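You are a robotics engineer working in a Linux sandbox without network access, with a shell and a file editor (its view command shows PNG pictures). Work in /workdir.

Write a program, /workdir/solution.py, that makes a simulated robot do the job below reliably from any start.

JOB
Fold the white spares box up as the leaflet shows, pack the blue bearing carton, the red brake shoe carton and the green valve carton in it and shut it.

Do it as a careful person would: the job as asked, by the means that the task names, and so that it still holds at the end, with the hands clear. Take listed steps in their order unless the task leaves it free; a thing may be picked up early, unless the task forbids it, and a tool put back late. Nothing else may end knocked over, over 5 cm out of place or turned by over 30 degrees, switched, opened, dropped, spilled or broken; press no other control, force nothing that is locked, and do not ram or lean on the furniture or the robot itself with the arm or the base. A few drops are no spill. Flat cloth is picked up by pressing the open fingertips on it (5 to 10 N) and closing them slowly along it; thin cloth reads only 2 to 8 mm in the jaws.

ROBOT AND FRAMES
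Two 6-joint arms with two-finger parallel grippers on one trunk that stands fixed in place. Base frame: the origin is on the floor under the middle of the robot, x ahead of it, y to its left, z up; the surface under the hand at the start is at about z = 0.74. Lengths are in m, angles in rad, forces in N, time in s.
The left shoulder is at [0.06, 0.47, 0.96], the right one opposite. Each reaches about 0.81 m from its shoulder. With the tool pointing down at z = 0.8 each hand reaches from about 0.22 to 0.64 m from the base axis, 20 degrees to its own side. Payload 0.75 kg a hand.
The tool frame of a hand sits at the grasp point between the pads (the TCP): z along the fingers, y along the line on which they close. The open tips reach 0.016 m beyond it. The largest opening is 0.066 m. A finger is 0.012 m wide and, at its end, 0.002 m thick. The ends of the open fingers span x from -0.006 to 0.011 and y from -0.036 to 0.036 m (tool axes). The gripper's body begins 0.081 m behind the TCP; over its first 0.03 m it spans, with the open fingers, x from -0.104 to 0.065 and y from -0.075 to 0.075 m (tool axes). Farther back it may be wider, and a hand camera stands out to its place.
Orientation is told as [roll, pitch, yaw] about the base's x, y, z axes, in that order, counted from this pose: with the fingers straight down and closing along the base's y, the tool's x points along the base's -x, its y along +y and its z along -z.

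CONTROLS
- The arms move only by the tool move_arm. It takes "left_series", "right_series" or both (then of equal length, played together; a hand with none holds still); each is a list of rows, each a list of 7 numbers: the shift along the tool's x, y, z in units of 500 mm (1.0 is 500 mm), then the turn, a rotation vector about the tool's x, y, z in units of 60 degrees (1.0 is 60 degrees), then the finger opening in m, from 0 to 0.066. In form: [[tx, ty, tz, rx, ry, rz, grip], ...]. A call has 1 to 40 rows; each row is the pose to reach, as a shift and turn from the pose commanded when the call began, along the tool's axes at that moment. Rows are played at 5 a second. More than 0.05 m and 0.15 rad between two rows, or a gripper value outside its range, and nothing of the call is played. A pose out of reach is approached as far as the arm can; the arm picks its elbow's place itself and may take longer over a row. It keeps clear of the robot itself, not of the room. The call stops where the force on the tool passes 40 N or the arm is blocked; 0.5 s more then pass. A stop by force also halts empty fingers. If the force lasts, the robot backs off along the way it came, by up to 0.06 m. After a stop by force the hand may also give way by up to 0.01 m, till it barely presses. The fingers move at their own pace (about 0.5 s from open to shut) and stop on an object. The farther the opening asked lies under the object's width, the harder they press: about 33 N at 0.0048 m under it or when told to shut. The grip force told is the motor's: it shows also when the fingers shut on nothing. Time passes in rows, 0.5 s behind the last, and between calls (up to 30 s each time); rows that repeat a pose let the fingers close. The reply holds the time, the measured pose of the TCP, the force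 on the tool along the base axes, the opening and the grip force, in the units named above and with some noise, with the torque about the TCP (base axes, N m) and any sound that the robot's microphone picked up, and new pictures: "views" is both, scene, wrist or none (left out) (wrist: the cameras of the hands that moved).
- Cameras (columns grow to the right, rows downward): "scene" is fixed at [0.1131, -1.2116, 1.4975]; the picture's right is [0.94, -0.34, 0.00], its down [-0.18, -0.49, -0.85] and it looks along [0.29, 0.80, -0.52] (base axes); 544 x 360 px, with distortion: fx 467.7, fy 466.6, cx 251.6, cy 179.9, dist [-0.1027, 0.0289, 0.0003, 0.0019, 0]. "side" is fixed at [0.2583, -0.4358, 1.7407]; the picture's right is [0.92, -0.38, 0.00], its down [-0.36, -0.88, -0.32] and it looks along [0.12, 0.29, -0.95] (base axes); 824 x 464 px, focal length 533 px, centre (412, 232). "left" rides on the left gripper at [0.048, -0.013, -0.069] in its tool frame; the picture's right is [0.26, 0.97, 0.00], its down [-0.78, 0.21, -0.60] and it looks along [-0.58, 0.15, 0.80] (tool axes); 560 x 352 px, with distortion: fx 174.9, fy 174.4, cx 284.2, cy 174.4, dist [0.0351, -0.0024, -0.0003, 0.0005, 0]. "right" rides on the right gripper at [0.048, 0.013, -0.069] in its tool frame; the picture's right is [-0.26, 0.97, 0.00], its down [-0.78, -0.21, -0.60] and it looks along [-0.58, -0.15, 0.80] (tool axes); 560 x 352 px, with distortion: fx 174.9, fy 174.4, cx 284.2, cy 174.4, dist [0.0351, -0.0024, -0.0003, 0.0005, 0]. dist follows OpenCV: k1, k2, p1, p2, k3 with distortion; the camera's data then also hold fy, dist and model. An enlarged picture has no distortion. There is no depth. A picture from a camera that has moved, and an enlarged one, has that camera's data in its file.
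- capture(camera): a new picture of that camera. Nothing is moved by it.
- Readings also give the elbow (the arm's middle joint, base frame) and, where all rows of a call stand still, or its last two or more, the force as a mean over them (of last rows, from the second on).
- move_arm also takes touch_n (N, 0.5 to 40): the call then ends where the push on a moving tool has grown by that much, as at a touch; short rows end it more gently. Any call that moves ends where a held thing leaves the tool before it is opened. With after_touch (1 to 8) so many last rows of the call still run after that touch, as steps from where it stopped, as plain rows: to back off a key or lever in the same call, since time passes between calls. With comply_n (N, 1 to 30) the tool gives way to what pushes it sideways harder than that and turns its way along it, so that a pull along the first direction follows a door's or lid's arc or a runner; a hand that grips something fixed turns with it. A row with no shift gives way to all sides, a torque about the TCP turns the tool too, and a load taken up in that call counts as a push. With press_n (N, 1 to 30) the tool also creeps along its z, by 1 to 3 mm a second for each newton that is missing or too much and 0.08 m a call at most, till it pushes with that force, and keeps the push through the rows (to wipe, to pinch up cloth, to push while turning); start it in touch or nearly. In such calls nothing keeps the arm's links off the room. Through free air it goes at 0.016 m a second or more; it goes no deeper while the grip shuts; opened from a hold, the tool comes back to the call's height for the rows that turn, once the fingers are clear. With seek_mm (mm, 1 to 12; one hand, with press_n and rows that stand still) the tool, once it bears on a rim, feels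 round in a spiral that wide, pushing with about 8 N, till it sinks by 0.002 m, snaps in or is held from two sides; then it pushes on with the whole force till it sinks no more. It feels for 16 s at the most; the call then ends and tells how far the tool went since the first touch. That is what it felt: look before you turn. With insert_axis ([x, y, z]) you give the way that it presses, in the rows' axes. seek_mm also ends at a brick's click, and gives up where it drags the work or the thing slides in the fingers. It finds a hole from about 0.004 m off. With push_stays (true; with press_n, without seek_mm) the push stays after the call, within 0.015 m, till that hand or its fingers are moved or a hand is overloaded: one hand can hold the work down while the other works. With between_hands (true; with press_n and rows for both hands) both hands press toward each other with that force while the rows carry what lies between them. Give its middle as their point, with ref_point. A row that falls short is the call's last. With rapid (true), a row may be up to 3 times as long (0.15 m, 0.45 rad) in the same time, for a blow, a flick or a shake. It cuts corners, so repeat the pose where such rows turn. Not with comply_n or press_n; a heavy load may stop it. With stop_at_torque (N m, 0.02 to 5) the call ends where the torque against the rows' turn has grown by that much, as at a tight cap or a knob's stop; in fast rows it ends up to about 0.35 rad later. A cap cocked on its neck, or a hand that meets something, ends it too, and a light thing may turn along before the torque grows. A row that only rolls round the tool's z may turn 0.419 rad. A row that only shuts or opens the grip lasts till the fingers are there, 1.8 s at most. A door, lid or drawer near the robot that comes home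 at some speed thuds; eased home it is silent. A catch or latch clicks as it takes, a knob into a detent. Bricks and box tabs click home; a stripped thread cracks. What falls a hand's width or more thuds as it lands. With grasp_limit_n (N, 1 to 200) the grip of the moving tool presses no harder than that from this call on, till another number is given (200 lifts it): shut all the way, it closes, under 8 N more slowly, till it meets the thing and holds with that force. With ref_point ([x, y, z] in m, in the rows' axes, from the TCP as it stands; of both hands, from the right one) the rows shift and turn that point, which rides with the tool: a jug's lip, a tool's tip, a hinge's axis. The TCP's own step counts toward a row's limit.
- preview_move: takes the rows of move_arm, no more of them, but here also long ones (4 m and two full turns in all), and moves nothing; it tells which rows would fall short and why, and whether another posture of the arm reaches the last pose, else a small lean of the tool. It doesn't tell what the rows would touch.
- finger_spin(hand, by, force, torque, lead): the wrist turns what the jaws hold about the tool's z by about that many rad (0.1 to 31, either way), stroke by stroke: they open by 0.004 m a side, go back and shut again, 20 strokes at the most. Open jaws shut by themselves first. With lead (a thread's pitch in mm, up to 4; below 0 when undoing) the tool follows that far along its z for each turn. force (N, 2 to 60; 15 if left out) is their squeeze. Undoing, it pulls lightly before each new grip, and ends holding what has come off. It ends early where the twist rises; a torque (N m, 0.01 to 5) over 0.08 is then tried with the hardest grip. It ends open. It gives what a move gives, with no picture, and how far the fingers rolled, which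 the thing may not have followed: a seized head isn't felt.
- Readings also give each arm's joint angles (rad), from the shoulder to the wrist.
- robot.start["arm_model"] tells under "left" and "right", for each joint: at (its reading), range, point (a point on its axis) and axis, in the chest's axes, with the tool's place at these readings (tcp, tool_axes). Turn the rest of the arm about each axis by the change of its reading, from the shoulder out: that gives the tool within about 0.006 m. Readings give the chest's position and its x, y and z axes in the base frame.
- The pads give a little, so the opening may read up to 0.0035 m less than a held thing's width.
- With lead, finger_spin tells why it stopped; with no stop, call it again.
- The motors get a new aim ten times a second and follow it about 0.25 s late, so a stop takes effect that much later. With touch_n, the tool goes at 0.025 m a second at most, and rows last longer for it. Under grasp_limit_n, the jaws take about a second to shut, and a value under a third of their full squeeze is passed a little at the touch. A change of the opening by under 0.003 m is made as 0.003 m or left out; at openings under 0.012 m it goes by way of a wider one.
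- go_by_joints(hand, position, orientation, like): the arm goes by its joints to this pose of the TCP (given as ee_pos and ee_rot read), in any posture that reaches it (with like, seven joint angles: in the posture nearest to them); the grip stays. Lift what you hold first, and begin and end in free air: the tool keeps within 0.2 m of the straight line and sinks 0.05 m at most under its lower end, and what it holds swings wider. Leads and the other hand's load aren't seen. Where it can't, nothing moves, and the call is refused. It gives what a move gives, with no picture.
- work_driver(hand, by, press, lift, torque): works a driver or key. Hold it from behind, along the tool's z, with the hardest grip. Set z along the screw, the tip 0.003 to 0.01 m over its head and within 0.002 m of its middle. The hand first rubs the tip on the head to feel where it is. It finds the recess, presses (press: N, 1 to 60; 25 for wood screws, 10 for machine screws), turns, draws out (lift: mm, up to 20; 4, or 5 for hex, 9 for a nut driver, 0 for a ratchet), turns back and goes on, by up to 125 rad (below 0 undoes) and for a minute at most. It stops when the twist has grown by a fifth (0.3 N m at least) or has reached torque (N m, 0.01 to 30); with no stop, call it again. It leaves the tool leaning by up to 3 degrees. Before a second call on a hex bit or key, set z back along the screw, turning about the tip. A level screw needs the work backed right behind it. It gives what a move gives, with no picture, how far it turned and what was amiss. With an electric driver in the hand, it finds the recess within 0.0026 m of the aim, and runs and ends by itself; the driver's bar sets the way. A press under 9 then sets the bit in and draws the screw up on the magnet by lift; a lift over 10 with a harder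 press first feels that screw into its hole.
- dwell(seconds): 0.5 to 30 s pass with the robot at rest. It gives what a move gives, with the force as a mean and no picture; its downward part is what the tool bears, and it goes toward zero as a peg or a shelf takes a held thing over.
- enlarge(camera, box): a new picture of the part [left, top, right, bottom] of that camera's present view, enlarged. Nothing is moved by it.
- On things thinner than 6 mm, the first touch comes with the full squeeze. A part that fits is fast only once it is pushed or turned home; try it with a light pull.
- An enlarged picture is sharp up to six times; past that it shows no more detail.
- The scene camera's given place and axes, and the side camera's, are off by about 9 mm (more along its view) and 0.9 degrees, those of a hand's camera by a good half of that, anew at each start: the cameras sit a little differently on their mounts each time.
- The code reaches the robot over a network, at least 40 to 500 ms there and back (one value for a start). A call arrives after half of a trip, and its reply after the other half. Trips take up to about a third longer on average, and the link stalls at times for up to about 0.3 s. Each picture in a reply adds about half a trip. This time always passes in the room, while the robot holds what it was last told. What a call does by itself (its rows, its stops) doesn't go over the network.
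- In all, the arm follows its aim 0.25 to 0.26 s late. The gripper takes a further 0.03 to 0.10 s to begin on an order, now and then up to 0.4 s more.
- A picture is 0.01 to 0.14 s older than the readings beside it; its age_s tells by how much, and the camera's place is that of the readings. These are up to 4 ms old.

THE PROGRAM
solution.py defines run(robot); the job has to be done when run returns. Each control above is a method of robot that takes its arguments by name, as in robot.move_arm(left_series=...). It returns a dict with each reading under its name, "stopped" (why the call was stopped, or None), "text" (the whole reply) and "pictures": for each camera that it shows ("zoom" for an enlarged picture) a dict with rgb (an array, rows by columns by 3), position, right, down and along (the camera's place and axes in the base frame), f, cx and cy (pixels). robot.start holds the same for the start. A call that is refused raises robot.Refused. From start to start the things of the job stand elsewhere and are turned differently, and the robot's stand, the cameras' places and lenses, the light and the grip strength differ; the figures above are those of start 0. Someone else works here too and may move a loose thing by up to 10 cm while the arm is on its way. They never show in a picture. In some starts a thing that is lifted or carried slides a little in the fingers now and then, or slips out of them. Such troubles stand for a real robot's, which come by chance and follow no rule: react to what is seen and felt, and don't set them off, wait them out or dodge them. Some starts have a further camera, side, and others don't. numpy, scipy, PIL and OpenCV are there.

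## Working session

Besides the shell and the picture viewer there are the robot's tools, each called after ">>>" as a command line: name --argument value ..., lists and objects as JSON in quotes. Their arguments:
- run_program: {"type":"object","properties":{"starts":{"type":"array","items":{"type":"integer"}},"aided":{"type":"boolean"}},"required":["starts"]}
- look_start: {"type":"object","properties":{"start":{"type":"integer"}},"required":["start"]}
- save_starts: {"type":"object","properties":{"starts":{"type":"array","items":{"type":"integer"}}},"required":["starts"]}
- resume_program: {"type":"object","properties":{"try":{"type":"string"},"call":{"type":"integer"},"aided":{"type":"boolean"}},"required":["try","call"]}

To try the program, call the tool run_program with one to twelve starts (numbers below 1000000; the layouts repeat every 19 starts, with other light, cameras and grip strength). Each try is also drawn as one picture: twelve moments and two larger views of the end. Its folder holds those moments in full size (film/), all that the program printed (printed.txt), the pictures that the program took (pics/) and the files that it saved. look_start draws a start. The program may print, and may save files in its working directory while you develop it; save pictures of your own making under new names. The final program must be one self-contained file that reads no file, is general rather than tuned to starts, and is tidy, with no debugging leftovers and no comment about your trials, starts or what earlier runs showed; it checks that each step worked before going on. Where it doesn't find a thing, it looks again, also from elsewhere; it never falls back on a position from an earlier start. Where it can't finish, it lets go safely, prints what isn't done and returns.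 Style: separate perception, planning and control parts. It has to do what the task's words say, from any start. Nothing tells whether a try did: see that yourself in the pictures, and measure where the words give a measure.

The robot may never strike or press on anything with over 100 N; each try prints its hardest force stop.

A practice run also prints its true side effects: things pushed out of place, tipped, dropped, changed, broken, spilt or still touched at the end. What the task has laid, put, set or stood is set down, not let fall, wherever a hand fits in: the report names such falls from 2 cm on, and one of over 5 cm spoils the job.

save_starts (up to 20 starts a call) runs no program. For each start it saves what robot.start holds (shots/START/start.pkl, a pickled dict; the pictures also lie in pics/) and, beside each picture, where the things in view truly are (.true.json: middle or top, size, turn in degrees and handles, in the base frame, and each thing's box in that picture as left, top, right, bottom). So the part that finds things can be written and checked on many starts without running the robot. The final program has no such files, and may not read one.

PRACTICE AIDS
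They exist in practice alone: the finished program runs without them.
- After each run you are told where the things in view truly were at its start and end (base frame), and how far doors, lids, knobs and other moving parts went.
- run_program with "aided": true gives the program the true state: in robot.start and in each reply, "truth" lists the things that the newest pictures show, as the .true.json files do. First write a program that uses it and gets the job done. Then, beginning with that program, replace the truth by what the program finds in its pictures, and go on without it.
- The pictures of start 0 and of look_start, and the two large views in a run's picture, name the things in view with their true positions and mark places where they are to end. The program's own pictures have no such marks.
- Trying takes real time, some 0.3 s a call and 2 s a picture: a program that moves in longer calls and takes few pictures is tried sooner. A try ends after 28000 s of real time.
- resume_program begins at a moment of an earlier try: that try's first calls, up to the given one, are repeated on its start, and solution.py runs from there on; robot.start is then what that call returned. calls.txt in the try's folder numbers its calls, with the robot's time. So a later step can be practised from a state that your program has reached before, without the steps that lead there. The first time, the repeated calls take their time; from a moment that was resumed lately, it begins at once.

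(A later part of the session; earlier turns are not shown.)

>>> run_program --starts '[28,39,41,43,44,45,49,56,57,70,101,112]' --aided true

```text
start 28: the program ran to its end; ended at 1335 s after 616 calls; force stops 0; side effects: none; picture: runs/057_start28/film.png
truly, at the start (base frame, m): white spares box middle [0.42, -0.123, 0.741], turned 168.0 degrees; blue bearing carton middle [0.577, 0.089, 0.749], turned 13.0 degrees; white spares box inside top [0.419, -0.125, 0.743], turned 168.0 degrees; red brake shoe carton middle [0.442, 0.21, 0.749], turned 23.0 degrees; green valve carton middle [0.593, 0.209, 0.749], turned -141.0 degrees; white spares box right side middle [0.294, -0.097, 0.741], turned to 0.0 degrees (shut 90.0, open 0.0); white spares box right front ear middle [0.317, 0.009, 0.741], turned to -0.0 degrees (shut 90.0, open 0.0); white spares box front wall middle [0.442, -0.017, 0.741], turned to -0.0 degrees (shut 90.0, open 0.0); white spares box right back ear middle [0.272, -0.202, 0.741], turned to 0.0 degrees (shut 90.0, open 0.0); white spares box back wall middle [0.397, -0.229, 0.741], turned to -0.0 degrees (shut 90.0, open 0.0); white spares box wall top middle [0.448, 0.012, 0.741], turned to -0.0 degrees (shut 90.0, open 0.0); white spares box inner wall middle [0.454, 0.041, 0.741], turned to -0.0 degrees (shut 90.0, open 0.0); white spares box left side middle [0.545, -0.15, 0.741], turned to 0.0 degrees (shut 90.0, open 0.0); grey hip guide middle [0.335, 0.372, 0.781], turned -90.0 degrees; white spares box right lid wing middle [0.26, -0.309, 0.741], turned to 0.0 degrees (shut 90.0, open 0.0); white spares box left front ear middle [0.567, -0.044, 0.741], turned to -0.0 degrees (shut 90.0, open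 0.0)
truly, at the end (base frame, m): white spares box middle [0.382, -0.087, 0.741], turned -169.0 degrees; blue bearing carton middle [0.344, -0.062, 0.752], turned -79.0 degrees; white spares box inside top [0.382, -0.089, 0.743], turned -169.0 degrees; red brake shoe carton middle [0.411, -0.062, 0.752], turned -79.0 degrees; green valve carton middle [0.368, -0.127, 0.752], turned -79.0 degrees; white spares box lid middle [0.383, -0.094, 0.795], turned to 92.3 degrees (shut 90.0, open 0.0); white spares box back wall middle [0.398, -0.168, 0.768], turned to 87.6 degrees (shut 90.0, open 0.0); grey hip guide middle [0.335, 0.372, 0.781], turned -90.0 degrees; white spares box right back ear middle [0.326, -0.178, 0.768], turned to 89.5 degrees (shut 90.0, open 0.0); white spares box left back ear middle [0.468, -0.15, 0.768], turned to 89.5 degrees (shut 90.0, open 0.0); white spares box right lid wing middle [0.287, -0.109, 0.774], turned to 88.0 degrees (shut 90.0, open 0.0); white spares box right side middle [0.282, -0.106, 0.768], turned to 89.7 degrees (shut 90.0, open 0.0); green foam cell middle [0.31, 0.445, 0.768], turned -88.0 degrees; white spares box left lid wing middle [0.479, -0.072, 0.774], turned to 88.0 degrees (shut 90.0, open 0.0); white spares box wall top middle [0.367, -0.01, 0.795], turned to 86.4 degrees (shut 90.0, open 0.0); white spares box left side middle [0.482, -0.068, 0.768], turned to 89.7 degrees (shut 90.0, open 0.0)
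truly, parts that move: white spares box right side turns from 90 (shut) to 0 (open) degrees: 0 at the start, 0 to 142.8 on the way, 89.7 at the end; white spares box right front ear turns from 90 (shut) to 0 (open) degrees: -0 at the start, -14.1 to 152.7 on the way, 89.6 at the end; white spares box front wall turns from 90 (shut) to 0 (open) degrees: -0 at the start, -1.4 to 91.1 on the way, 89.5 at the end; white spares box right back ear turns from 90 (shut) to 0 (open) degrees: 0 at the start, -14.3 to 153.2 on the way, 89.5 at the end; white spares box back wall turns from 90 (shut) to 0 (open) degrees: -0 at the start, -1 to 90.5 on the way, 87.6 at the end; white spares box wall top turns from 90 (shut) to 0 (open) degrees: -0 at the start, -0.9 to 88.5 on the way, 86.4 at the end; white spares box inner wall turns from 90 (shut) to 0 (open) degrees: -0 at the start, -0 to 133.7 on the way, 92.8 at the end; white spares box left side turns from 90 (shut) to 0 (open) degrees: 0 at the start, 0 to 143.6 on the way, 89.7 at the end

start 39: the program ran to its end; ended at 1099 s after 547 calls; force stops 2, the hardest at 40 N; side effects: none; picture: runs/057_start39/film.png
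truly, at the start (base frame, m): white spares box middle [0.399, -0.121, 0.741], turned 173.0 degrees; blue bearing carton middle [0.57, 0.213, 0.749], turned -126.0 degrees; white spares box inside top [0.399, -0.123, 0.743], turned 173.0 degrees; red brake shoe carton middle [0.559, 0.107, 0.749], turned -120.0 degrees; green valve carton middle [0.418, 0.196, 0.749], turned -174.0 degrees; grey hip guide middle [0.335, 0.322, 0.781], turned -90.0 degrees; grey hip guide middle [0.48, 0.322, 0.781], turned -90.0 degrees; white spares box right side middle [0.272, -0.105, 0.741], turned to 0.0 degrees (shut 90.0, open 0.0); white spares box right back ear middle [0.258, -0.211, 0.741], turned to 0.0 degrees (shut 90.0, open 0.0); white spares box back wall middle [0.385, -0.229, 0.741], turned to -0.0 degrees (shut 90.0, open 0.0); green foam cell middle [0.31, 0.395, 0.768], turned -88.0 degrees; white spares box inner wall middle [0.421, 0.045, 0.741], turned to -0.0 degrees (shut 90.0, open 0.0); yellow foam cell middle [0.393, 0.395, 0.762], turned -88.0 degrees; white spares box right front ear middle [0.286, 0.002, 0.741], turned to -0.0 degrees (shut 90.0, open 0.0); white spares box front wall middle [0.413, -0.014, 0.741], turned to -0.0 degrees (shut 90.0, open 0.0); green foam cell middle [0.476, 0.395, 0.768], turned -87.0 degrees
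truly, at the end (base frame, m): white spares box middle [0.383, -0.082, 0.741], turned -169.0 degrees; blue bearing carton middle [0.344, -0.063, 0.752], turned -79.0 degrees; white spares box inside top [0.384, -0.083, 0.743], turned -169.0 degrees; red brake shoe carton middle [0.411, -0.062, 0.752], turned -79.0 degrees; green valve carton middle [0.369, -0.126, 0.752], turned 101.0 degrees; grey hip guide middle [0.335, 0.322, 0.781], turned -90.0 degrees; white spares box lid middle [0.385, -0.089, 0.795], turned to 91.9 degrees (shut 90.0, open 0.0); white spares box back wall middle [0.398, -0.163, 0.768], turned to 87.6 degrees (shut 90.0, open 0.0); white spares box right back ear middle [0.327, -0.172, 0.768], turned to 89.5 degrees (shut 90.0, open 0.0); green foam cell middle [0.31, 0.395, 0.768], turned -88.0 degrees; white spares box left back ear middle [0.469, -0.145, 0.768], turned to 89.5 degrees (shut 90.0, open 0.0); white spares box right lid wing middle [0.288, -0.103, 0.775], turned to 88.0 degrees (shut 90.0, open 0.0); yellow foam cell middle [0.393, 0.395, 0.762], turned -88.0 degrees; white spares box right side middle [0.283, -0.1, 0.768], turned to 89.7 degrees (shut 90.0, open 0.0); grey hip guide middle [0.48, 0.322, 0.781], turned -90.0 degrees; white spares box left lid wing middle [0.48, -0.067, 0.775], turned to 88.0 degrees (shut 90.0, open 0.0)
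truly, parts that move: white spares box right side turns from 90 (shut) to 0 (open) degrees: 0 at the start, 0 to 145.8 on the way, 89.7 at the end; white spares box right back ear turns from 90 (shut) to 0 (open) degrees: 0 at the start, -22.7 to 154.3 on the way, 89.5 at the end; white spares box back wall turns from 90 (shut) to 0 (open) degrees: -0 at the start, -1.1 to 90.5 on the way, 87.6 at the end; white spares box inner wall turns from 90 (shut) to 0 (open) degrees: -0 at the start, -0 to 136.4 on the way, 95.7 at the end; white spares box right front ear turns from 90 (shut) to 0 (open) degrees: -0 at the start, -22.5 to 153.3 on the way, 89.6 at the end; white spares box front wall turns from 90 (shut) to 0 (open) degrees: -0 at the start, -1.9 to 90.6 on the way, 89.5 at the end; white spares box right lid wing turns from 90 (shut) to 0 (open) degrees: 0 at the start, 0 to 146.8 on the way, 88 at the end; white spares box wall top turns from 90 (shut) to 0 (open) degrees: -0 at the start, -0.3 to 85.7 on the way, 83.5 at the end

start 41: the program ran to its end; ended at 1222 s after 593 calls; force stops 1, the hardest at 40 N; side effects: none; picture: runs/057_start41/film.png
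truly, at the start (base frame, m): white spares box middle [0.408, -0.093, 0.741], turned 161.0 degrees; blue bearing carton middle [0.329, 0.227, 0.749], turned 151.0 degrees; white spares box inside top [0.407, -0.095, 0.743], turned 161.0 degrees; red brake shoe carton middle [0.618, 0.261, 0.749], turned -11.0 degrees; green valve carton middle [0.424, 0.23, 0.749], turned 26.0 degrees; white spares box right side middle [0.286, -0.051, 0.741], turned to 0.0 degrees (shut 90.0, open 0.0); white spares box right back ear middle [0.251, -0.153, 0.741], turned to 0.0 degrees (shut 90.0, open 0.0); grey hip guide middle [0.48, 0.372, 0.781], turned -90.0 degrees; white spares box back wall middle [0.372, -0.195, 0.741], turned to -0.0 degrees (shut 90.0, open 0.0); grey hip guide middle [0.335, 0.372, 0.781], turned -90.0 degrees; orange knee pommel middle [0.587, 0.355, 0.782], turned -90.0 degrees; white spares box right front ear middle [0.322, 0.051, 0.741], turned to -0.0 degrees (shut 90.0, open 0.0); white spares box front wall middle [0.443, 0.009, 0.741], turned to -0.0 degrees (shut 90.0, open 0.0); white spares box inner wall middle [0.462, 0.065, 0.741], turned to -0.0 degrees (shut 90.0, open 0.0); white spares box right lid wing middle [0.226, -0.257, 0.741], turned to 0.0 degrees (shut 90.0, open 0.0); white spares box lid middle [0.338, -0.293, 0.741], turned to 0.0 degrees (shut 90.0, open 0.0)
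truly, at the end (base frame, m): white spares box middle [0.379, -0.091, 0.741], turned -169.0 degrees; blue bearing carton middle [0.34, -0.066, 0.752], turned 101.0 degrees; white spares box inside top [0.379, -0.093, 0.743], turned -169.0 degrees; red brake shoe carton middle [0.408, -0.069, 0.752], turned -79.0 degrees; green valve carton middle [0.364, -0.135, 0.752], turned -78.0 degrees; grey hip guide middle [0.335, 0.372, 0.781], turned -90.0 degrees; white spares box back wall middle [0.395, -0.172, 0.768], turned to 88.9 degrees (shut 90.0, open 0.0); white spares box right back ear middle [0.324, -0.182, 0.768], turned to 89.5 degrees (shut 90.0, open 0.0); white spares box lid middle [0.38, -0.097, 0.791], turned to 93.5 degrees (shut 90.0, open 0.0); white spares box left back ear middle [0.465, -0.154, 0.768], turned to 89.5 degrees (shut 90.0, open 0.0); white spares box right lid wing middle [0.284, -0.114, 0.771], turned to 88.1 degrees (shut 90.0, open 0.0); white spares box right side middle [0.279, -0.111, 0.768], turned to 89.7 degrees (shut 90.0, open 0.0); green foam cell middle [0.31, 0.445, 0.768], turned -88.0 degrees; white spares box left lid wing middle [0.476, -0.076, 0.771], turned to 88.1 degrees (shut 90.0, open 0.0); grey hip guide middle [0.48, 0.372, 0.781], turned -90.0 degrees; white spares box wall top middle [0.364, -0.014, 0.795], turned to 87.3 degrees (shut 90.0, open 0.0)
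truly, parts that move: white spares box right side turns from 90 (shut) to 0 (open) degrees: 0 at the start, 0 to 145.1 on the way, 89.7 at the end; white spares box right back ear turns from 90 (shut) to 0 (open) degrees: 0 at the start, -20.6 to 153.9 on the way, 89.5 at the end; white spares box back wall turns from 90 (shut) to 0 (open) degrees: -0 at the start, -1 to 90.5 on the way, 88.9 at the end; white spares box right front ear turns from 90 (shut) to 0 (open) degrees: -0 at the start, -20.3 to 154.3 on the way, 89.6 at the end; white spares box front wall turns from 90 (shut) to 0 (open) degrees: -0 at the start, -3.2 to 90.6 on the way, 89.5 at the end; white spares box inner wall turns from 90 (shut) to 0 (open) degrees: -0 at the start, -0 to 136.6 on the way, 91.9 at the end; white spares box right lid wing turns from 90 (shut) to 0 (open) degrees: 0 at the start, 0 to 146.2 on the way, 88.1 at the end; white spares box lid turns from 90 (shut) to 0 (open) degrees: 0 at the start, -0.4 to 93.9 on the way, 93.5 at the end

start 43: the program ran to its end; ended at 1107 s after 543 calls; force stops 2, the hardest at 40 N; side effects: none; picture: runs/057_start43/film.png
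truly, at the start (base frame, m): white spares box middle [0.43, -0.124, 0.741], turned -169.0 degrees; blue bearing carton middle [0.436, 0.123, 0.749], turned 57.0 degrees; white spares box inside top [0.431, -0.126, 0.743], turned -169.0 degrees; red brake shoe carton middle [0.467, 0.232, 0.749], turned -118.0 degrees; green valve carton middle [0.554, 0.141, 0.749], turned 77.0 degrees; grey hip guide middle [0.335, 0.322, 0.781], turned -90.0 degrees; white spares box right side middle [0.305, -0.148, 0.741], turned to 0.0 degrees (shut 90.0, open 0.0); white spares box right front ear middle [0.284, -0.043, 0.741], turned to -0.0 degrees (shut 90.0, open 0.0); grey hip guide middle [0.48, 0.322, 0.781], turned -90.0 degrees; white spares box front wall middle [0.41, -0.018, 0.741], turned to -0.0 degrees (shut 90.0, open 0.0); white spares box wall top middle [0.404, 0.012, 0.741], turned to -0.0 degrees (shut 90.0, open 0.0); white spares box right back ear middle [0.325, -0.254, 0.741], turned to 0.0 degrees (shut 90.0, open 0.0); white spares box inner wall middle [0.399, 0.04, 0.741], turned to -0.0 degrees (shut 90.0, open 0.0); green foam cell middle [0.31, 0.395, 0.768], turned -88.0 degrees; yellow foam cell middle [0.393, 0.395, 0.762], turned -88.0 degrees; white spares box back wall middle [0.451, -0.23, 0.741], turned to -0.0 degrees (shut 90.0, open 0.0)
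truly, at the end (base frame, m): white spares box middle [0.38, -0.087, 0.741], turned -168.0 degrees; blue bearing carton middle [0.342, -0.065, 0.752], turned 102.0 degrees; white spares box inside top [0.38, -0.089, 0.743], turned -168.0 degrees; red brake shoe carton middle [0.407, -0.063, 0.752], turned -78.0 degrees; green valve carton middle [0.365, -0.128, 0.752], turned 102.0 degrees; grey hip guide middle [0.335, 0.322, 0.781], turned -90.0 degrees; white spares box back wall middle [0.397, -0.168, 0.768], turned to 88.0 degrees (shut 90.0, open 0.0); white spares box lid middle [0.381, -0.094, 0.791], turned to 94.4 degrees (shut 90.0, open 0.0); white spares box right back ear middle [0.325, -0.179, 0.768], turned to 89.5 degrees (shut 90.0, open 0.0); green foam cell middle [0.31, 0.395, 0.768], turned -88.0 degrees; white spares box left back ear middle [0.467, -0.149, 0.768], turned to 89.6 degrees (shut 90.0, open 0.0); white spares box right lid wing middle [0.285, -0.112, 0.771], turned to 88.1 degrees (shut 90.0, open 0.0); white spares box right side middle [0.28, -0.108, 0.768], turned to 89.7 degrees (shut 90.0, open 0.0); yellow foam cell middle [0.393, 0.395, 0.762], turned -88.0 degrees; grey hip guide middle [0.48, 0.322, 0.781], turned -90.0 degrees; white spares box left lid wing middle [0.476, -0.071, 0.771], turned to 88.1 degrees (shut 90.0, open 0.0)
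truly, parts that move: white spares box right side turns from 90 (shut) to 0 (open) degrees: 0 at the start, 0 to 145.8 on the way, 89.7 at the end; white spares box right front ear turns from 90 (shut) to 0 (open) degrees: -0 at the start, -22.2 to 154.2 on the way, 89.6 at the end; white spares box front wall turns from 90 (shut) to 0 (open) degrees: -0 at the start, -2.2 to 90.7 on the way, 89.5 at the end; white spares box wall top turns from 90 (shut) to 0 (open) degrees: -0 at the start, -0.1 to 87.9 on the way, 86.1 at the end; white spares box right back ear turns from 90 (shut) to 0 (open) degrees: 0 at the start, -22.5 to 153.8 on the way, 89.5 at the end; white spares box inner wall turns from 90 (shut) to 0 (open) degrees: -0 at the start, -0 to 136.2 on the way, 93.1 at the end; white spares box back wall turns from 90 (shut) to 0 (open) degrees: -0 at the start, -0.7 to 90.5 on the way, 88 at the end; white spares box right lid wing turns from 90 (shut) to 0 (open) degrees: 0 at the start, 0 to 146.6 on the way, 88.1 at the end

start 44: the program ran to its end; ended at 1130 s after 540 calls; force stops 0; side effects: none; picture: runs/057_start44/film.png
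truly, at the start (base frame, m): white spares box middle [0.465, -0.078, 0.741], turned -167.0 degrees; blue bearing carton middle [0.474, 0.309, 0.749], turned 86.0 degrees; white spares box inside top [0.466, -0.08, 0.743], turned -167.0 degrees; red brake shoe carton middle [0.422, 0.231, 0.749], turned -10.0 degrees; green valve carton middle [0.639, 0.15, 0.749], turned 103.0 degrees; grey hip guide middle [0.385, 0.422, 0.781], turned -90.0 degrees; white spares box right side middle [0.341, -0.107, 0.741], turned to 0.0 degrees (shut 90.0, open 0.0); white spares box inner wall middle [0.427, 0.085, 0.741], turned to -0.0 degrees (shut 90.0, open 0.0); grey hip guide middle [0.53, 0.422, 0.781], turned -90.0 degrees; white spares box right front ear middle [0.316, -0.002, 0.741], turned to -0.0 degrees (shut 90.0, open 0.0); white spares box right back ear middle [0.365, -0.212, 0.741], turned to 0.0 degrees (shut 90.0, open 0.0); white spares box wall top middle [0.434, 0.057, 0.741], turned to -0.0 degrees (shut 90.0, open 0.0); white spares box front wall middle [0.441, 0.027, 0.741], turned to -0.0 degrees (shut 90.0, open 0.0); green foam cell middle [0.36, 0.495, 0.768], turned -88.0 degrees; white spares box back wall middle [0.49, -0.183, 0.741], turned to -0.0 degrees (shut 90.0, open 0.0); yellow foam cell middle [0.443, 0.495, 0.762], turned -88.0 degrees
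truly, at the end (base frame, m): white spares box middle [0.377, -0.082, 0.741], turned -169.0 degrees; blue bearing carton middle [0.339, -0.061, 0.752], turned 101.0 degrees; white spares box inside top [0.377, -0.084, 0.743], turned -169.0 degrees; red brake shoe carton middle [0.405, -0.063, 0.752], turned -79.0 degrees; green valve carton middle [0.363, -0.125, 0.752], turned 101.0 degrees; white spares box back wall middle [0.392, -0.164, 0.768], turned to 87.8 degrees (shut 90.0, open 0.0); white spares box lid middle [0.378, -0.089, 0.791], turned to 94.7 degrees (shut 90.0, open 0.0); white spares box right back ear middle [0.321, -0.173, 0.768], turned to 89.5 degrees (shut 90.0, open 0.0); white spares box left back ear middle [0.463, -0.146, 0.768], turned to 89.5 degrees (shut 90.0, open 0.0); grey hip guide middle [0.385, 0.422, 0.781], turned -90.0 degrees; white spares box right lid wing middle [0.282, -0.105, 0.771], turned to 88.1 degrees (shut 90.0, open 0.0); white spares box right side middle [0.277, -0.101, 0.768], turned to 89.7 degrees (shut 90.0, open 0.0); white spares box left lid wing middle [0.474, -0.069, 0.771], turned to 88.1 degrees (shut 90.0, open 0.0); white spares box wall top middle [0.362, -0.005, 0.795], turned to 86.4 degrees (shut 90.0, open 0.0); white spares box left side middle [0.477, -0.063, 0.768], turned to 89.7 degrees (shut 90.0, open 0.0); white spares box lid flap middle [0.364, -0.014, 0.766], turned to 86.5 degrees (shut 90.0, open 0.0)
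truly, parts that move: white spares box right side turns from 90 (shut) to 0 (open) degrees: 0 at the start, 0 to 141.3 on the way, 89.7 at the end; white spares box inner wall turns from 90 (shut) to 0 (open) degrees: -0 at the start, -0 to 137.5 on the way, 92.8 at the end; white spares box right front ear turns from 90 (shut) to 0 (open) degrees: -0 at the start, -10.9 to 153.9 on the way, 89.6 at the end; white spares box right back ear turns from 90 (shut) to 0 (open) degrees: 0 at the start, -11 to 153.6 on the way, 89.5 at the end; white spares box wall top turns from 90 (shut) to 0 (open) degrees: -0 at the start, -0.1 to 87.6 on the way, 86.4 at the end; white spares box front wall turns from 90 (shut) to 0 (open) degrees: -0 at the start, -2.2 to 90.6 on the way, 89.5 at the end; white spares box back wall turns from 90 (shut) to 0 (open) degrees: -0 at the start, -1.2 to 90.5 on the way, 87.8 at the end; white spares box right lid wing turns from 90 (shut) to 0 (open) degrees: 0 at the start, 0 to 146.6 on the way, 88.1 at the end

start 45: the program ran to its end; ended at 1151 s after 558 calls; force stops 0; side effects: none; picture: runs/057_start45/film.png
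truly, at the start (base frame, m): white spares box middle [0.401, -0.135, 0.741], turned -159.0 degrees; blue bearing carton middle [0.592, 0.085, 0.749], turned -136.0 degrees; white spares box inside top [0.402, -0.137, 0.743], turned -159.0 degrees; red brake shoe carton middle [0.37, 0.16, 0.749], turned 50.0 degrees; green valve carton middle [0.483, 0.133, 0.749], turned 67.0 degrees; white spares box right side middle [0.281, -0.18, 0.741], turned to 0.0 degrees (shut 90.0, open 0.0); white spares box back wall middle [0.44, -0.236, 0.741], turned to -0.0 degrees (shut 90.0, open 0.0); white spares box right back ear middle [0.32, -0.281, 0.741], turned to 0.0 degrees (shut 90.0, open 0.0); grey hip guide middle [0.335, 0.272, 0.781], turned -90.0 degrees; white spares box inner wall middle [0.342, 0.022, 0.741], turned to -0.0 degrees (shut 90.0, open 0.0); white spares box wall top middle [0.353, -0.006, 0.741], turned to -0.0 degrees (shut 90.0, open 0.0); white spares box front wall middle [0.363, -0.034, 0.741], turned to -0.0 degrees (shut 90.0, open 0.0); white spares box right front ear middle [0.244, -0.079, 0.741], turned to -0.0 degrees (shut 90.0, open 0.0); white spares box lid middle [0.476, -0.333, 0.741], turned to 0.0 degrees (shut 90.0, open 0.0); grey hip guide middle [0.48, 0.272, 0.781], turned -90.0 degrees; white spares box right lid wing middle [0.367, -0.377, 0.741], turned to 0.0 degrees (shut 90.0, open 0.0)
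truly, at the end (base frame, m): white spares box middle [0.373, -0.092, 0.741], turned -170.0 degrees; blue bearing carton middle [0.337, -0.069, 0.752], turned -80.0 degrees; white spares box inside top [0.373, -0.093, 0.743], turned -170.0 degrees; red brake shoe carton middle [0.402, -0.069, 0.752], turned 100.0 degrees; green valve carton middle [0.357, -0.134, 0.752], turned 101.0 degrees; grey hip guide middle [0.335, 0.272, 0.781], turned -90.0 degrees; white spares box back wall middle [0.387, -0.173, 0.768], turned to 87.7 degrees (shut 90.0, open 0.0); white spares box lid middle [0.374, -0.099, 0.792], turned to 94.0 degrees (shut 90.0, open 0.0); white spares box right back ear middle [0.316, -0.182, 0.768], turned to 89.5 degrees (shut 90.0, open 0.0); green foam cell middle [0.31, 0.345, 0.768], turned -88.0 degrees; white spares box left back ear middle [0.458, -0.156, 0.768], turned to 89.5 degrees (shut 90.0, open 0.0); yellow foam cell middle [0.393, 0.345, 0.762], turned -88.0 degrees; white spares box right lid wing middle [0.277, -0.113, 0.772], turned to 88.1 degrees (shut 90.0, open 0.0); white spares box right side middle [0.273, -0.11, 0.768], turned to 89.7 degrees (shut 90.0, open 0.0); grey hip guide middle [0.48, 0.272, 0.781], turned -90.0 degrees; white spares box left lid wing middle [0.469, -0.078, 0.772], turned to 88.1 degrees (shut 90.0, open 0.0)
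truly, parts that move: white spares box right side turns from 90 (shut) to 0 (open) degrees: 0 at the start, 0 to 141.5 on the way, 89.7 at the end; white spares box back wall turns from 90 (shut) to 0 (open) degrees: -0 at the start, -1.1 to 90.5 on the way, 87.7 at the end; white spares box right back ear turns from 90 (shut) to 0 (open) degrees: 0 at the start, -11.5 to 153.5 on the way, 89.5 at the end; white spares box inner wall turns from 90 (shut) to 0 (open) degrees: -0 at the start, -0 to 136.8 on the way, 93.8 at the end; white spares box wall top turns from 90 (shut) to 0 (open) degrees: -0 at the start, -0.4 to 86.7 on the way, 85.4 at the end; white spares box front wall turns from 90 (shut) to 0 (open) degrees: -0 at the start, -1.4 to 90.8 on the way, 89.5 at the end; white spares box right front ear turns from 90 (shut) to 0 (open) degrees: -0 at the start, -11.3 to 153.6 on the way, 89.6 at the end; white spares box lid turns from 90 (shut) to 0 (open) degrees: 0 at the start, -0.4 to 94.3 on the way, 94 at the end

start 49: the program ran to its end; ended at 1277 s after 552 calls; force stops 0; side effects: none; picture: runs/057_start49/film.png
truly, at the start (base frame, m): white spares box middle [0.388, -0.193, 0.741], turned -168.0 degrees; blue bearing carton middle [0.476, 0.068, 0.749], turned -160.0 degrees; white spares box inside top [0.389, -0.195, 0.743], turned -168.0 degrees; red brake shoe carton middle [0.321, 0.146, 0.749], turned -36.0 degrees; green valve carton middle [0.495, 0.155, 0.749], turned 14.0 degrees; white spares box back wall middle [0.411, -0.299, 0.741], turned to -0.0 degrees (shut 90.0, open 0.0); grey hip guide middle [0.335, 0.272, 0.781], turned -90.0 degrees; white spares box left back ear middle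 [0.536, -0.271, 0.741], turned to 0.0 degrees (shut 90.0, open 0.0); white spares box lid middle [0.433, -0.4, 0.741], turned to 0.0 degrees (shut 90.0, open 0.0); white spares box inner wall middle [0.352, -0.03, 0.741], turned to -0.0 degrees (shut 90.0, open 0.0); white spares box left lid wing middle [0.549, -0.378, 0.741], turned to 0.0 degrees (shut 90.0, open 0.0); white spares box left side middle [0.513, -0.166, 0.741], turned to 0.0 degrees (shut 90.0, open 0.0); grey hip guide middle [0.48, 0.272, 0.781], turned -90.0 degrees; white spares box right back ear middle [0.286, -0.326, 0.741], turned to 0.0 degrees (shut 90.0, open 0.0); white spares box wall top middle [0.359, -0.058, 0.741], turned to -0.0 degrees (shut 90.0, open 0.0); white spares box right lid wing middle [0.319, -0.428, 0.741], turned to 0.0 degrees (shut 90.0, open 0.0)
truly, at the end (base frame, m): white spares box middle [0.386, -0.079, 0.741], turned -169.0 degrees; blue bearing carton middle [0.349, -0.057, 0.752], turned 101.0 degrees; white spares box inside top [0.386, -0.081, 0.743], turned -169.0 degrees; red brake shoe carton middle [0.415, -0.055, 0.752], turned -79.0 degrees; green valve carton middle [0.371, -0.118, 0.752], turned -79.0 degrees; grey hip guide middle [0.335, 0.272, 0.781], turned -90.0 degrees; white spares box back wall middle [0.402, -0.16, 0.768], turned to 87.8 degrees (shut 90.0, open 0.0); white spares box lid middle [0.387, -0.086, 0.791], turned to 94.7 degrees (shut 90.0, open 0.0); green foam cell middle [0.31, 0.345, 0.768], turned -88.0 degrees; white spares box right back ear middle [0.33, -0.17, 0.768], turned to 89.6 degrees (shut 90.0, open 0.0); white spares box left back ear middle [0.472, -0.142, 0.768], turned to 89.6 degrees (shut 90.0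, open 0.0); yellow foam cell middle [0.393, 0.345, 0.762], turned -88.0 degrees; white spares box right lid wing middle [0.291, -0.103, 0.771], turned to 88.1 degrees (shut 90.0, open 0.0); white spares box right side middle [0.286, -0.099, 0.768], turned to 89.7 degrees (shut 90.0, open 0.0); grey hip guide middle [0.48, 0.272, 0.781], turned -90.0 degrees; white spares box left lid wing middle [0.483, -0.064, 0.771], turned to 88.1 degrees (shut 90.0, open 0.0)
truly, parts that move: white spares box back wall turns from 90 (shut) to 0 (open) degrees: -0 at the start, -0.3 to 90.5 on the way, 87.8 at the end; white spares box left back ear turns from 90 (shut) to 0 (open) degrees: 0 at the start, -16.6 to 155.5 on the way, 89.6 at the end; white spares box lid turns from 90 (shut) to 0 (open) degrees: 0 at the start, -0.5 to 94.7 on the way, 94.7 at the end; white spares box inner wall turns from 90 (shut) to 0 (open) degrees: -0 at the start, -0 to 135.7 on the way, 93.3 at the end; white spares box left lid wing turns from 90 (shut) to 0 (open) degrees: 0 at the start, 0 to 145.8 on the way, 88.1 at the end; white spares box left side turns from 90 (shut) to 0 (open) degrees: 0 at the start, 0 to 143.6 on the way, 89.1 at the end; white spares box right back ear turns from 90 (shut) to 0 (open) degrees: 0 at the start, -21 to 153.6 on the way, 89.6 at the end; white spares box wall top turns from 90 (shut) to 0 (open) degrees: -0 at the start, -0.2 to 87 on the way, 85.9 at the end

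start 56: the program ran to its end; ended at 1137 s after 550 calls; force stops 0; side effects: none; picture: runs/057_start56/film.png
truly, at the start (base frame, m): white spares box middle [0.452, -0.117, 0.741], turned -175.0 degrees; blue bearing carton middle [0.409, 0.3, 0.749], turned -103.0 degrees; white spares box inside top [0.452, -0.119, 0.743], turned -175.0 degrees; red brake shoe carton middle [0.433, 0.146, 0.749], turned -33.0 degrees; green valve carton middle [0.6, 0.219, 0.749], turned 132.0 degrees; white spares box right side middle [0.324, -0.127, 0.741], turned to 0.0 degrees (shut 90.0, open 0.0); grey hip guide middle [0.385, 0.372, 0.781], turned -90.0 degrees; white spares box right back ear middle [0.333, -0.234, 0.741], turned to 0.0 degrees (shut 90.0, open 0.0); white spares box right front ear middle [0.316, -0.02, 0.741], turned to -0.0 degrees (shut 90.0, open 0.0); grey hip guide middle [0.53, 0.372, 0.781], turned -90.0 degrees; white spares box back wall middle [0.461, -0.225, 0.741], turned to -0.0 degrees (shut 90.0, open 0.0); white spares box front wall middle [0.444, -0.009, 0.741], turned to -0.0 degrees (shut 90.0, open 0.0); green foam cell middle [0.36, 0.445, 0.768], turned -88.0 degrees; yellow foam cell middle [0.443, 0.445, 0.762], turned -88.0 degrees; white spares box wall top middle [0.441, 0.021, 0.741], turned to -0.0 degrees (shut 90.0, open 0.0); green foam cell middle [0.526, 0.445, 0.768], turned -87.0 degrees
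truly, at the end (base frame, m): white spares box middle [0.378, -0.078, 0.741], turned -169.0 degrees; blue bearing carton middle [0.343, -0.055, 0.752], turned -79.0 degrees; white spares box inside top [0.378, -0.08, 0.743], turned -169.0 degrees; red brake shoe carton middle [0.407, -0.054, 0.752], turned -79.0 degrees; green valve carton middle [0.362, -0.121, 0.752], turned 101.0 degrees; white spares box lid middle [0.379, -0.085, 0.795], turned to 91.8 degrees (shut 90.0, open 0.0); white spares box back wall middle [0.394, -0.159, 0.768], turned to 87.6 degrees (shut 90.0, open 0.0); white spares box right back ear middle [0.322, -0.169, 0.768], turned to 89.5 degrees (shut 90.0, open 0.0); grey hip guide middle [0.385, 0.372, 0.781], turned -90.0 degrees; white spares box left back ear middle [0.464, -0.141, 0.768], turned to 89.5 degrees (shut 90.0, open 0.0); white spares box right lid wing middle [0.283, -0.101, 0.775], turned to 88.0 degrees (shut 90.0, open 0.0); white spares box right side middle [0.278, -0.098, 0.768], turned to 89.7 degrees (shut 90.0, open 0.0); green foam cell middle [0.36, 0.445, 0.768], turned -88.0 degrees; white spares box left lid wing middle [0.474, -0.063, 0.775], turned to 88.0 degrees (shut 90.0, open 0.0); white spares box wall top middle [0.363, -0.001, 0.795], turned to 84.5 degrees (shut 90.0, open 0.0); white spares box left side middle [0.478, -0.059, 0.768], turned to 89.7 degrees (shut 90.0, open 0.0)
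truly, parts that move: white spares box right side turns from 90 (shut) to 0 (open) degrees: 0 at the start, 0 to 142.4 on the way, 89.7 at the end; white spares box right back ear turns from 90 (shut) to 0 (open) degrees: 0 at the start, -13.4 to 153.3 on the way, 89.5 at the end; white spares box right front ear turns from 90 (shut) to 0 (open) degrees: -0 at the start, -13.2 to 152.6 on the way, 89.6 at the end; white spares box back wall turns from 90 (shut) to 0 (open) degrees: -0 at the start, -0.4 to 90.5 on the way, 87.6 at the end; white spares box front wall turns from 90 (shut) to 0 (open) degrees: -0 at the start, -1.1 to 90.7 on the way, 89.5 at the end; white spares box wall top turns from 90 (shut) to 0 (open) degrees: -0 at the start, -0.5 to 86.9 on the way, 84.5 at the end; white spares box right lid wing turns from 90 (shut) to 0 (open) degrees: 0 at the start, 0 to 145.9 on the way, 88 at the end; white spares box left side turns from 90 (shut) to 0 (open) degrees: 0 at the start, 0 to 143.5 on the way, 89.7 at the end

start 57: the program ran to its end; ended at 1202 s after 577 calls; force stops 1, the hardest at 40 N; side effects: none; picture: runs/057_start57/film.png
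truly, at the start (base frame, m): white spares box middle [0.474, -0.168, 0.741], turned 163.0 degrees; blue bearing carton middle [0.361, 0.139, 0.749], turned 21.0 degrees; white spares box inside top [0.473, -0.17, 0.743], turned 163.0 degrees; red brake shoe carton middle [0.565, 0.133, 0.749], turned 143.0 degrees; green valve carton middle [0.342, 0.055, 0.749], turned 156.0 degrees; grey hip guide middle [0.385, 0.272, 0.781], turned -90.0 degrees; grey hip guide middle [0.53, 0.272, 0.781], turned -90.0 degrees; white spares box back wall middle [0.442, -0.272, 0.741], turned to -0.0 degrees (shut 90.0, open 0.0); green foam cell middle [0.36, 0.345, 0.768], turned -88.0 degrees; white spares box right back ear middle [0.32, -0.233, 0.741], turned to 0.0 degrees (shut 90.0, open 0.0); white spares box right front ear middle [0.383, -0.028, 0.741], turned to -0.0 degrees (shut 90.0, open 0.0); yellow foam cell middle [0.443, 0.345, 0.762], turned -88.0 degrees; white spares box lid middle [0.412, -0.37, 0.741], turned to 0.0 degrees (shut 90.0, open 0.0); white spares box right side middle [0.352, -0.13, 0.741], turned to 0.0 degrees (shut 90.0, open 0.0); white spares box right lid wing middle [0.298, -0.338, 0.741], turned to 0.0 degrees (shut 90.0, open 0.0); white spares box inner wall middle [0.523, -0.008, 0.741], turned to -0.0 degrees (shut 90.0, open 0.0)
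truly, at the end (base frame, m): white spares box middle [0.385, -0.083, 0.741], turned -168.0 degrees; blue bearing carton middle [0.347, -0.064, 0.752], turned -79.0 degrees; white spares box inside top [0.385, -0.085, 0.743], turned -168.0 degrees; red brake shoe carton middle [0.412, -0.061, 0.752], turned 101.0 degrees; green valve carton middle [0.37, -0.128, 0.752], turned 101.0 degrees; grey hip guide middle [0.385, 0.272, 0.781], turned -90.0 degrees; white spares box back wall middle [0.402, -0.164, 0.768], turned to 87.8 degrees (shut 90.0, open 0.0); white spares box lid middle [0.387, -0.09, 0.791], turned to 94.7 degrees (shut 90.0, open 0.0); white spares box right back ear middle [0.33, -0.175, 0.768], turned to 89.5 degrees (shut 90.0, open 0.0); green foam cell middle [0.36, 0.345, 0.768], turned -88.0 degrees; white spares box left back ear middle [0.472, -0.146, 0.768], turned to 89.5 degrees (shut 90.0, open 0.0); white spares box right lid wing middle [0.29, -0.108, 0.771], turned to 88.1 degrees (shut 90.0, open 0.0); white spares box right side middle [0.286, -0.104, 0.768], turned to 89.7 degrees (shut 90.0, open 0.0); yellow foam cell middle [0.443, 0.345, 0.762], turned -88.0 degrees; white spares box left lid wing middle [0.482, -0.068, 0.771], turned to 88.1 degrees (shut 90.0, open 0.0); white spares box wall top middle [0.369, -0.007, 0.795], turned to 84.4 degrees (shut 90.0, open 0.0)
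truly, parts that move: white spares box back wall turns from 90 (shut) to 0 (open) degrees: -0 at the start, -0.7 to 90.5 on the way, 87.8 at the end; white spares box right back ear turns from 90 (shut) to 0 (open) degrees: 0 at the start, -16.7 to 153.7 on the way, 89.5 at the end; white spares box right front ear turns from 90 (shut) to 0 (open) degrees: -0 at the start, -16.5 to 152.6 on the way, 89.6 at the end; white spares box lid turns from 90 (shut) to 0 (open) degrees: 0 at the start, -0.3 to 94.7 on the way, 94.7 at the end; white spares box right side turns from 90 (shut) to 0 (open) degrees: 0 at the start, 0 to 143.7 on the way, 89.7 at the end; white spares box right lid wing turns from 90 (shut) to 0 (open) degrees: 0 at the start, 0 to 146.2 on the way, 88.1 at the end; white spares box inner wall turns from 90 (shut) to 0 (open) degrees: -0 at the start, -0 to 135 on the way, 94.8 at the end; white spares box front wall turns from 90 (shut) to 0 (open) degrees: -0 at the start, -1.8 to 90.8 on the way, 89.5 at the end

start 70: the program ran to its end; ended at 1242 s after 550 calls; force stops 0; side effects: none; picture: runs/057_start70/film.png
truly, at the start (base frame, m): white spares box middle [0.404, -0.007, 0.741], turned 157.0 degrees; blue bearing carton middle [0.299, 0.227, 0.749], turned -175.0 degrees; white spares box inside top [0.403, -0.009, 0.743], turned 157.0 degrees; red brake shoe carton middle [0.319, 0.3, 0.749], turned 16.0 degrees; green valve carton middle [0.569, 0.26, 0.749], turned -44.0 degrees; white spares box back wall middle [0.361, -0.107, 0.741], turned to -0.0 degrees (shut 90.0, open 0.0); grey hip guide middle [0.335, 0.422, 0.781], turned -90.0 degrees; white spares box right back ear middle [0.244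, -0.055, 0.741], turned to 0.0 degrees (shut 90.0, open 0.0); white spares box right side middle [0.286, 0.044, 0.741], turned to 0.0 degrees (shut 90.0, open 0.0); white spares box lid middle [0.32, -0.201, 0.741], turned to -0.0 degrees (shut 90.0, open 0.0); grey hip guide middle [0.48, 0.422, 0.781], turned -90.0 degrees; white spares box left back ear middle [0.479, -0.157, 0.741], turned to 0.0 degrees (shut 90.0, open 0.0); white spares box right lid wing middle [0.211, -0.158, 0.741], turned to 0.0 degrees (shut 90.0, open 0.0); white spares box right front ear middle [0.329, 0.142, 0.741], turned to -0.0 degrees (shut 90.0, open 0.0); white spares box left side middle [0.522, -0.058, 0.741], turned to 0.0 degrees (shut 90.0, open 0.0); white spares box front wall middle [0.447, 0.092, 0.741], turned to -0.0 degrees (shut 90.0, open 0.0)
truly, at the end (base frame, m): white spares box middle [0.38, -0.083, 0.741], turned -168.0 degrees; blue bearing carton middle [0.34, -0.064, 0.752], turned 102.0 degrees; white spares box inside top [0.38, -0.085, 0.743], turned -168.0 degrees; red brake shoe carton middle [0.409, -0.059, 0.752], turned -77.0 degrees; green valve carton middle [0.365, -0.128, 0.752], turned -77.0 degrees; white spares box back wall middle [0.398, -0.164, 0.768], turned to 87.7 degrees (shut 90.0, open 0.0); white spares box lid middle [0.381, -0.09, 0.792], turned to 94.1 degrees (shut 90.0, open 0.0); white spares box right back ear middle [0.326, -0.175, 0.768], turned to 89.5 degrees (shut 90.0, open 0.0); white spares box left back ear middle [0.467, -0.144, 0.768], turned to 89.5 degrees (shut 90.0, open 0.0); grey hip guide middle [0.335, 0.422, 0.781], turned -90.0 degrees; white spares box right lid wing middle [0.285, -0.108, 0.771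], turned to 88.1 degrees (shut 90.0, open 0.0); white spares box right side middle [0.281, -0.105, 0.768], turned to 89.7 degrees (shut 90.0, open 0.0); white spares box left lid wing middle [0.476, -0.067, 0.771], turned to 88.1 degrees (shut 90.0, open 0.0); white spares box wall top middle [0.363, -0.006, 0.795], turned to 84.9 degrees (shut 90.0, open 0.0); white spares box left side middle [0.479, -0.061, 0.768], turned to 89.7 degrees (shut 90.0, open 0.0); white spares box lid flap middle [0.365, -0.015, 0.767], turned to 85.7 degrees (shut 90.0, open 0.0)
truly, parts that move: white spares box back wall turns from 90 (shut) to 0 (open) degrees: -0 at the start, -1.2 to 90.5 on the way, 87.7 at the end; white spares box right back ear turns from 90 (shut) to 0 (open) degrees: 0 at the start, -17.6 to 153.5 on the way, 89.5 at the end; white spares box right side turns from 90 (shut) to 0 (open) degrees: 0 at the start, 0 to 143.9 on the way, 89.7 at the end; white spares box lid turns from 90 (shut) to 0 (open) degrees: -0 at the start, -0.5 to 94.6 on the way, 94.1 at the end; white spares box left back ear turns from 90 (shut) to 0 (open) degrees: 0 at the start, -16.1 to 153.5 on the way, 89.5 at the end; white spares box right lid wing turns from 90 (shut) to 0 (open) degrees: 0 at the start, 0 to 147.3 on the way, 88.1 at the end; white spares box right front ear turns from 90 (shut) to 0 (open) degrees: -0 at the start, -17.3 to 154.1 on the way, 89.6 at the end; white spares box left side turns from 90 (shut) to 0 (open) degrees: 0 at the start, 0 to 143.4 on the way, 89.7 at the end

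start 101: the program ran to its end; ended at 1170 s after 545 calls; force stops 1, the hardest at 40 N; side effects: none; picture: runs/057_start101/film.png
truly, at the start (base frame, m): white spares box middle [0.465, -0.078, 0.741], turned -167.0 degrees; blue bearing carton middle [0.474, 0.309, 0.749], turned 86.0 degrees; white spares box inside top [0.466, -0.08, 0.743], turned -167.0 degrees; red brake shoe carton middle [0.422, 0.231, 0.749], turned -10.0 degrees; green valve carton middle [0.639, 0.15, 0.749], turned 103.0 degrees; white spares box right side middle [0.341, -0.107, 0.741], turned to 0.0 degrees (shut 90.0, open 0.0); white spares box inner wall middle [0.427, 0.085, 0.741], turned to -0.0 degrees (shut 90.0, open 0.0); white spares box right front ear middle [0.316, -0.002, 0.741], turned to -0.0 degrees (shut 90.0, open 0.0); grey hip guide middle [0.385, 0.422, 0.781], turned -90.0 degrees; white spares box wall top middle [0.434, 0.057, 0.741], turned to -0.0 degrees (shut 90.0, open 0.0); white spares box right back ear middle [0.365, -0.212, 0.741], turned to 0.0 degrees (shut 90.0, open 0.0); white spares box front wall middle [0.441, 0.027, 0.741], turned to -0.0 degrees (shut 90.0, open 0.0); grey hip guide middle [0.53, 0.422, 0.781], turned -90.0 degrees; white spares box back wall middle [0.49, -0.183, 0.741], turned to -0.0 degrees (shut 90.0, open 0.0); white spares box left front ear middle [0.566, 0.056, 0.741], turned to -0.0 degrees (shut 90.0, open 0.0); white spares box right lid wing middle [0.4, -0.314, 0.741], turned to 0.0 degrees (shut 90.0, open 0.0)
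truly, at the end (base frame, m): white spares box middle [0.374, -0.079, 0.741], turned -169.0 degrees; blue bearing carton middle [0.337, -0.058, 0.752], turned 101.0 degrees; white spares box inside top [0.374, -0.08, 0.743], turned -169.0 degrees; red brake shoe carton middle [0.405, -0.062, 0.752], turned -79.0 degrees; green valve carton middle [0.359, -0.123, 0.752], turned 101.0 degrees; white spares box back wall middle [0.39, -0.16, 0.768], turned to 88.3 degrees (shut 90.0, open 0.0); white spares box lid middle [0.375, -0.085, 0.791], turned to 94.2 degrees (shut 90.0, open 0.0); white spares box right back ear middle [0.318, -0.169, 0.768], turned to 89.5 degrees (shut 90.0, open 0.0); white spares box left back ear middle [0.46, -0.142, 0.768], turned to 89.9 degrees (shut 90.0, open 0.0); grey hip guide middle [0.385, 0.422, 0.781], turned -90.0 degrees; white spares box right lid wing middle [0.279, -0.101, 0.771], turned to 88.1 degrees (shut 90.0, open 0.0); white spares box right side middle [0.274, -0.098, 0.768], turned to 89.7 degrees (shut 90.0, open 0.0); white spares box left lid wing middle [0.471, -0.064, 0.771], turned to 88.1 degrees (shut 90.0, open 0.0); white spares box wall top middle [0.359, -0.002, 0.795], turned to 85.8 degrees (shut 90.0, open 0.0); white spares box left side middle [0.474, -0.059, 0.768], turned to 89.7 degrees (shut 90.0, open 0.0); white spares box lid flap middle [0.361, -0.01, 0.766], turned to 85.7 degrees (shut 90.0, open 0.0)
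truly, parts that move: white spares box right side turns from 90 (shut) to 0 (open) degrees: 0 at the start, 0 to 143.6 on the way, 89.7 at the end; white spares box inner wall turns from 90 (shut) to 0 (open) degrees: -0 at the start, -0 to 137.3 on the way, 93.4 at the end; white spares box right front ear turns from 90 (shut) to 0 (open) degrees: -0 at the start, -16.3 to 153.6 on the way, 89.6 at the end; white spares box wall top turns from 90 (shut) to 0 (open) degrees: -0 at the start, -0.2 to 87.7 on the way, 85.8 at the end; white spares box right back ear turns from 90 (shut) to 0 (open) degrees: 0 at the start, -16.6 to 153.4 on the way, 89.5 at the end; white spares box front wall turns from 90 (shut) to 0 (open) degrees: -0 at the start, -1.6 to 90.9 on the way, 89.5 at the end; white spares box back wall turns from 90 (shut) to 0 (open) degrees: -0 at the start, -0.6 to 90.5 on the way, 88.3 at the end; white spares box left front ear turns from 90 (shut) to 0 (open) degrees: -0 at the start, -13.5 to 154.7 on the way, 89.6 at the end

start 112: the program ran to its end; ended at 1575 s after 639 calls; force stops 0; side effects: none; picture: runs/057_start112/film.png
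truly, at the start (base frame, m): white spares box middle [0.455, -0.188, 0.741], turned -178.0 degrees; blue bearing carton middle [0.502, 0.142, 0.749], turned -167.0 degrees; white spares box inside top [0.455, -0.19, 0.743], turned -178.0 degrees; red brake shoe carton middle [0.394, 0.109, 0.749], turned -108.0 degrees; green valve carton middle [0.281, 0.011, 0.749], turned 119.0 degrees; white spares box back wall middle [0.458, -0.297, 0.741], turned to -0.0 degrees (shut 90.0, open 0.0); white spares box right back ear middle [0.331, -0.3, 0.741], turned to 0.0 degrees (shut 90.0, open 0.0); white spares box right side middle [0.327, -0.193, 0.741], turned to 0.0 degrees (shut 90.0, open 0.0); white spares box lid middle [0.462, -0.399, 0.741], turned to 0.0 degrees (shut 90.0, open 0.0); white spares box left back ear middle [0.586, -0.291, 0.741], turned to 0.0 degrees (shut 90.0, open 0.0); white spares box left side middle [0.583, -0.184, 0.741], turned to 0.0 degrees (shut 90.0, open 0.0); white spares box front wall middle [0.451, -0.08, 0.741], turned to -0.0 degrees (shut 90.0, open 0.0); white spares box right lid wing middle [0.345, -0.407, 0.741], turned to 0.0 degrees (shut 90.0, open 0.0); white spares box right front ear middle [0.323, -0.085, 0.741], turned to -0.0 degrees (shut 90.0, open 0.0); grey hip guide middle [0.335, 0.272, 0.781], turned -90.0 degrees; white spares box wall top middle [0.45, -0.05, 0.741], turned to -0.0 degrees (shut 90.0, open 0.0)
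truly, at the end (base frame, m): white spares box middle [0.387, -0.089, 0.741], turned -170.0 degrees; blue bearing carton middle [0.348, -0.064, 0.752], turned 100.0 degrees; white spares box inside top [0.387, -0.091, 0.743], turned -170.0 degrees; red brake shoe carton middle [0.415, -0.065, 0.752], turned -81.0 degrees; green valve carton middle [0.373, -0.132, 0.752], turned 100.0 degrees; grey hip guide middle [0.335, 0.272, 0.781], turned -90.0 degrees; white spares box back wall middle [0.4, -0.17, 0.768], turned to 87.8 degrees (shut 90.0, open 0.0); white spares box lid middle [0.388, -0.096, 0.791], turned to 94.7 degrees (shut 90.0, open 0.0); green foam cell middle [0.31, 0.345, 0.768], turned -88.0 degrees; white spares box right back ear middle [0.328, -0.178, 0.768], turned to 89.5 degrees (shut 90.0, open 0.0); white spares box left back ear middle [0.471, -0.154, 0.768], turned to 89.5 degrees (shut 90.0, open 0.0); yellow foam cell middle [0.393, 0.345, 0.762], turned -88.0 degrees; white spares box right lid wing middle [0.291, -0.11, 0.771], turned to 88.1 degrees (shut 90.0, open 0.0); white spares box right side middle [0.286, -0.106, 0.768], turned to 89.7 degrees (shut 90.0, open 0.0); grey hip guide middle [0.48, 0.272, 0.781], turned -90.0 degrees; white spares box left lid wing middle [0.484, -0.077, 0.771], turned to 88.1 degrees (shut 90.0, open 0.0)
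truly, parts that move: white spares box back wall turns from 90 (shut) to 0 (open) degrees: -0 at the start, -1.1 to 90.5 on the way, 87.8 at the end; white spares box right back ear turns from 90 (shut) to 0 (open) degrees: 0 at the start, -15.1 to 152.8 on the way, 89.5 at the end; white spares box right side turns from 90 (shut) to 0 (open) degrees: 0 at the start, 0 to 143.2 on the way, 89.7 at the end; white spares box lid turns from 90 (shut) to 0 (open) degrees: 0 at the start, -0.2 to 94.7 on the way, 94.7 at the end; white spares box left back ear turns from 90 (shut) to 0 (open) degrees: 0 at the start, -18.8 to 155.3 on the way, 89.5 at the end; white spares box left side turns from 90 (shut) to 0 (open) degrees: 0 at the start, 0 to 144.4 on the way, 88.9 at the end; white spares box front wall turns from 90 (shut) to 0 (open) degrees: -0 at the start, -1.2 to 90.7 on the way, 89.5 at the end; white spares box right lid wing turns from 90 (shut) to 0 (open) degrees: 0 at the start, 0 to 145.6 on the way, 88.1 at the end
```

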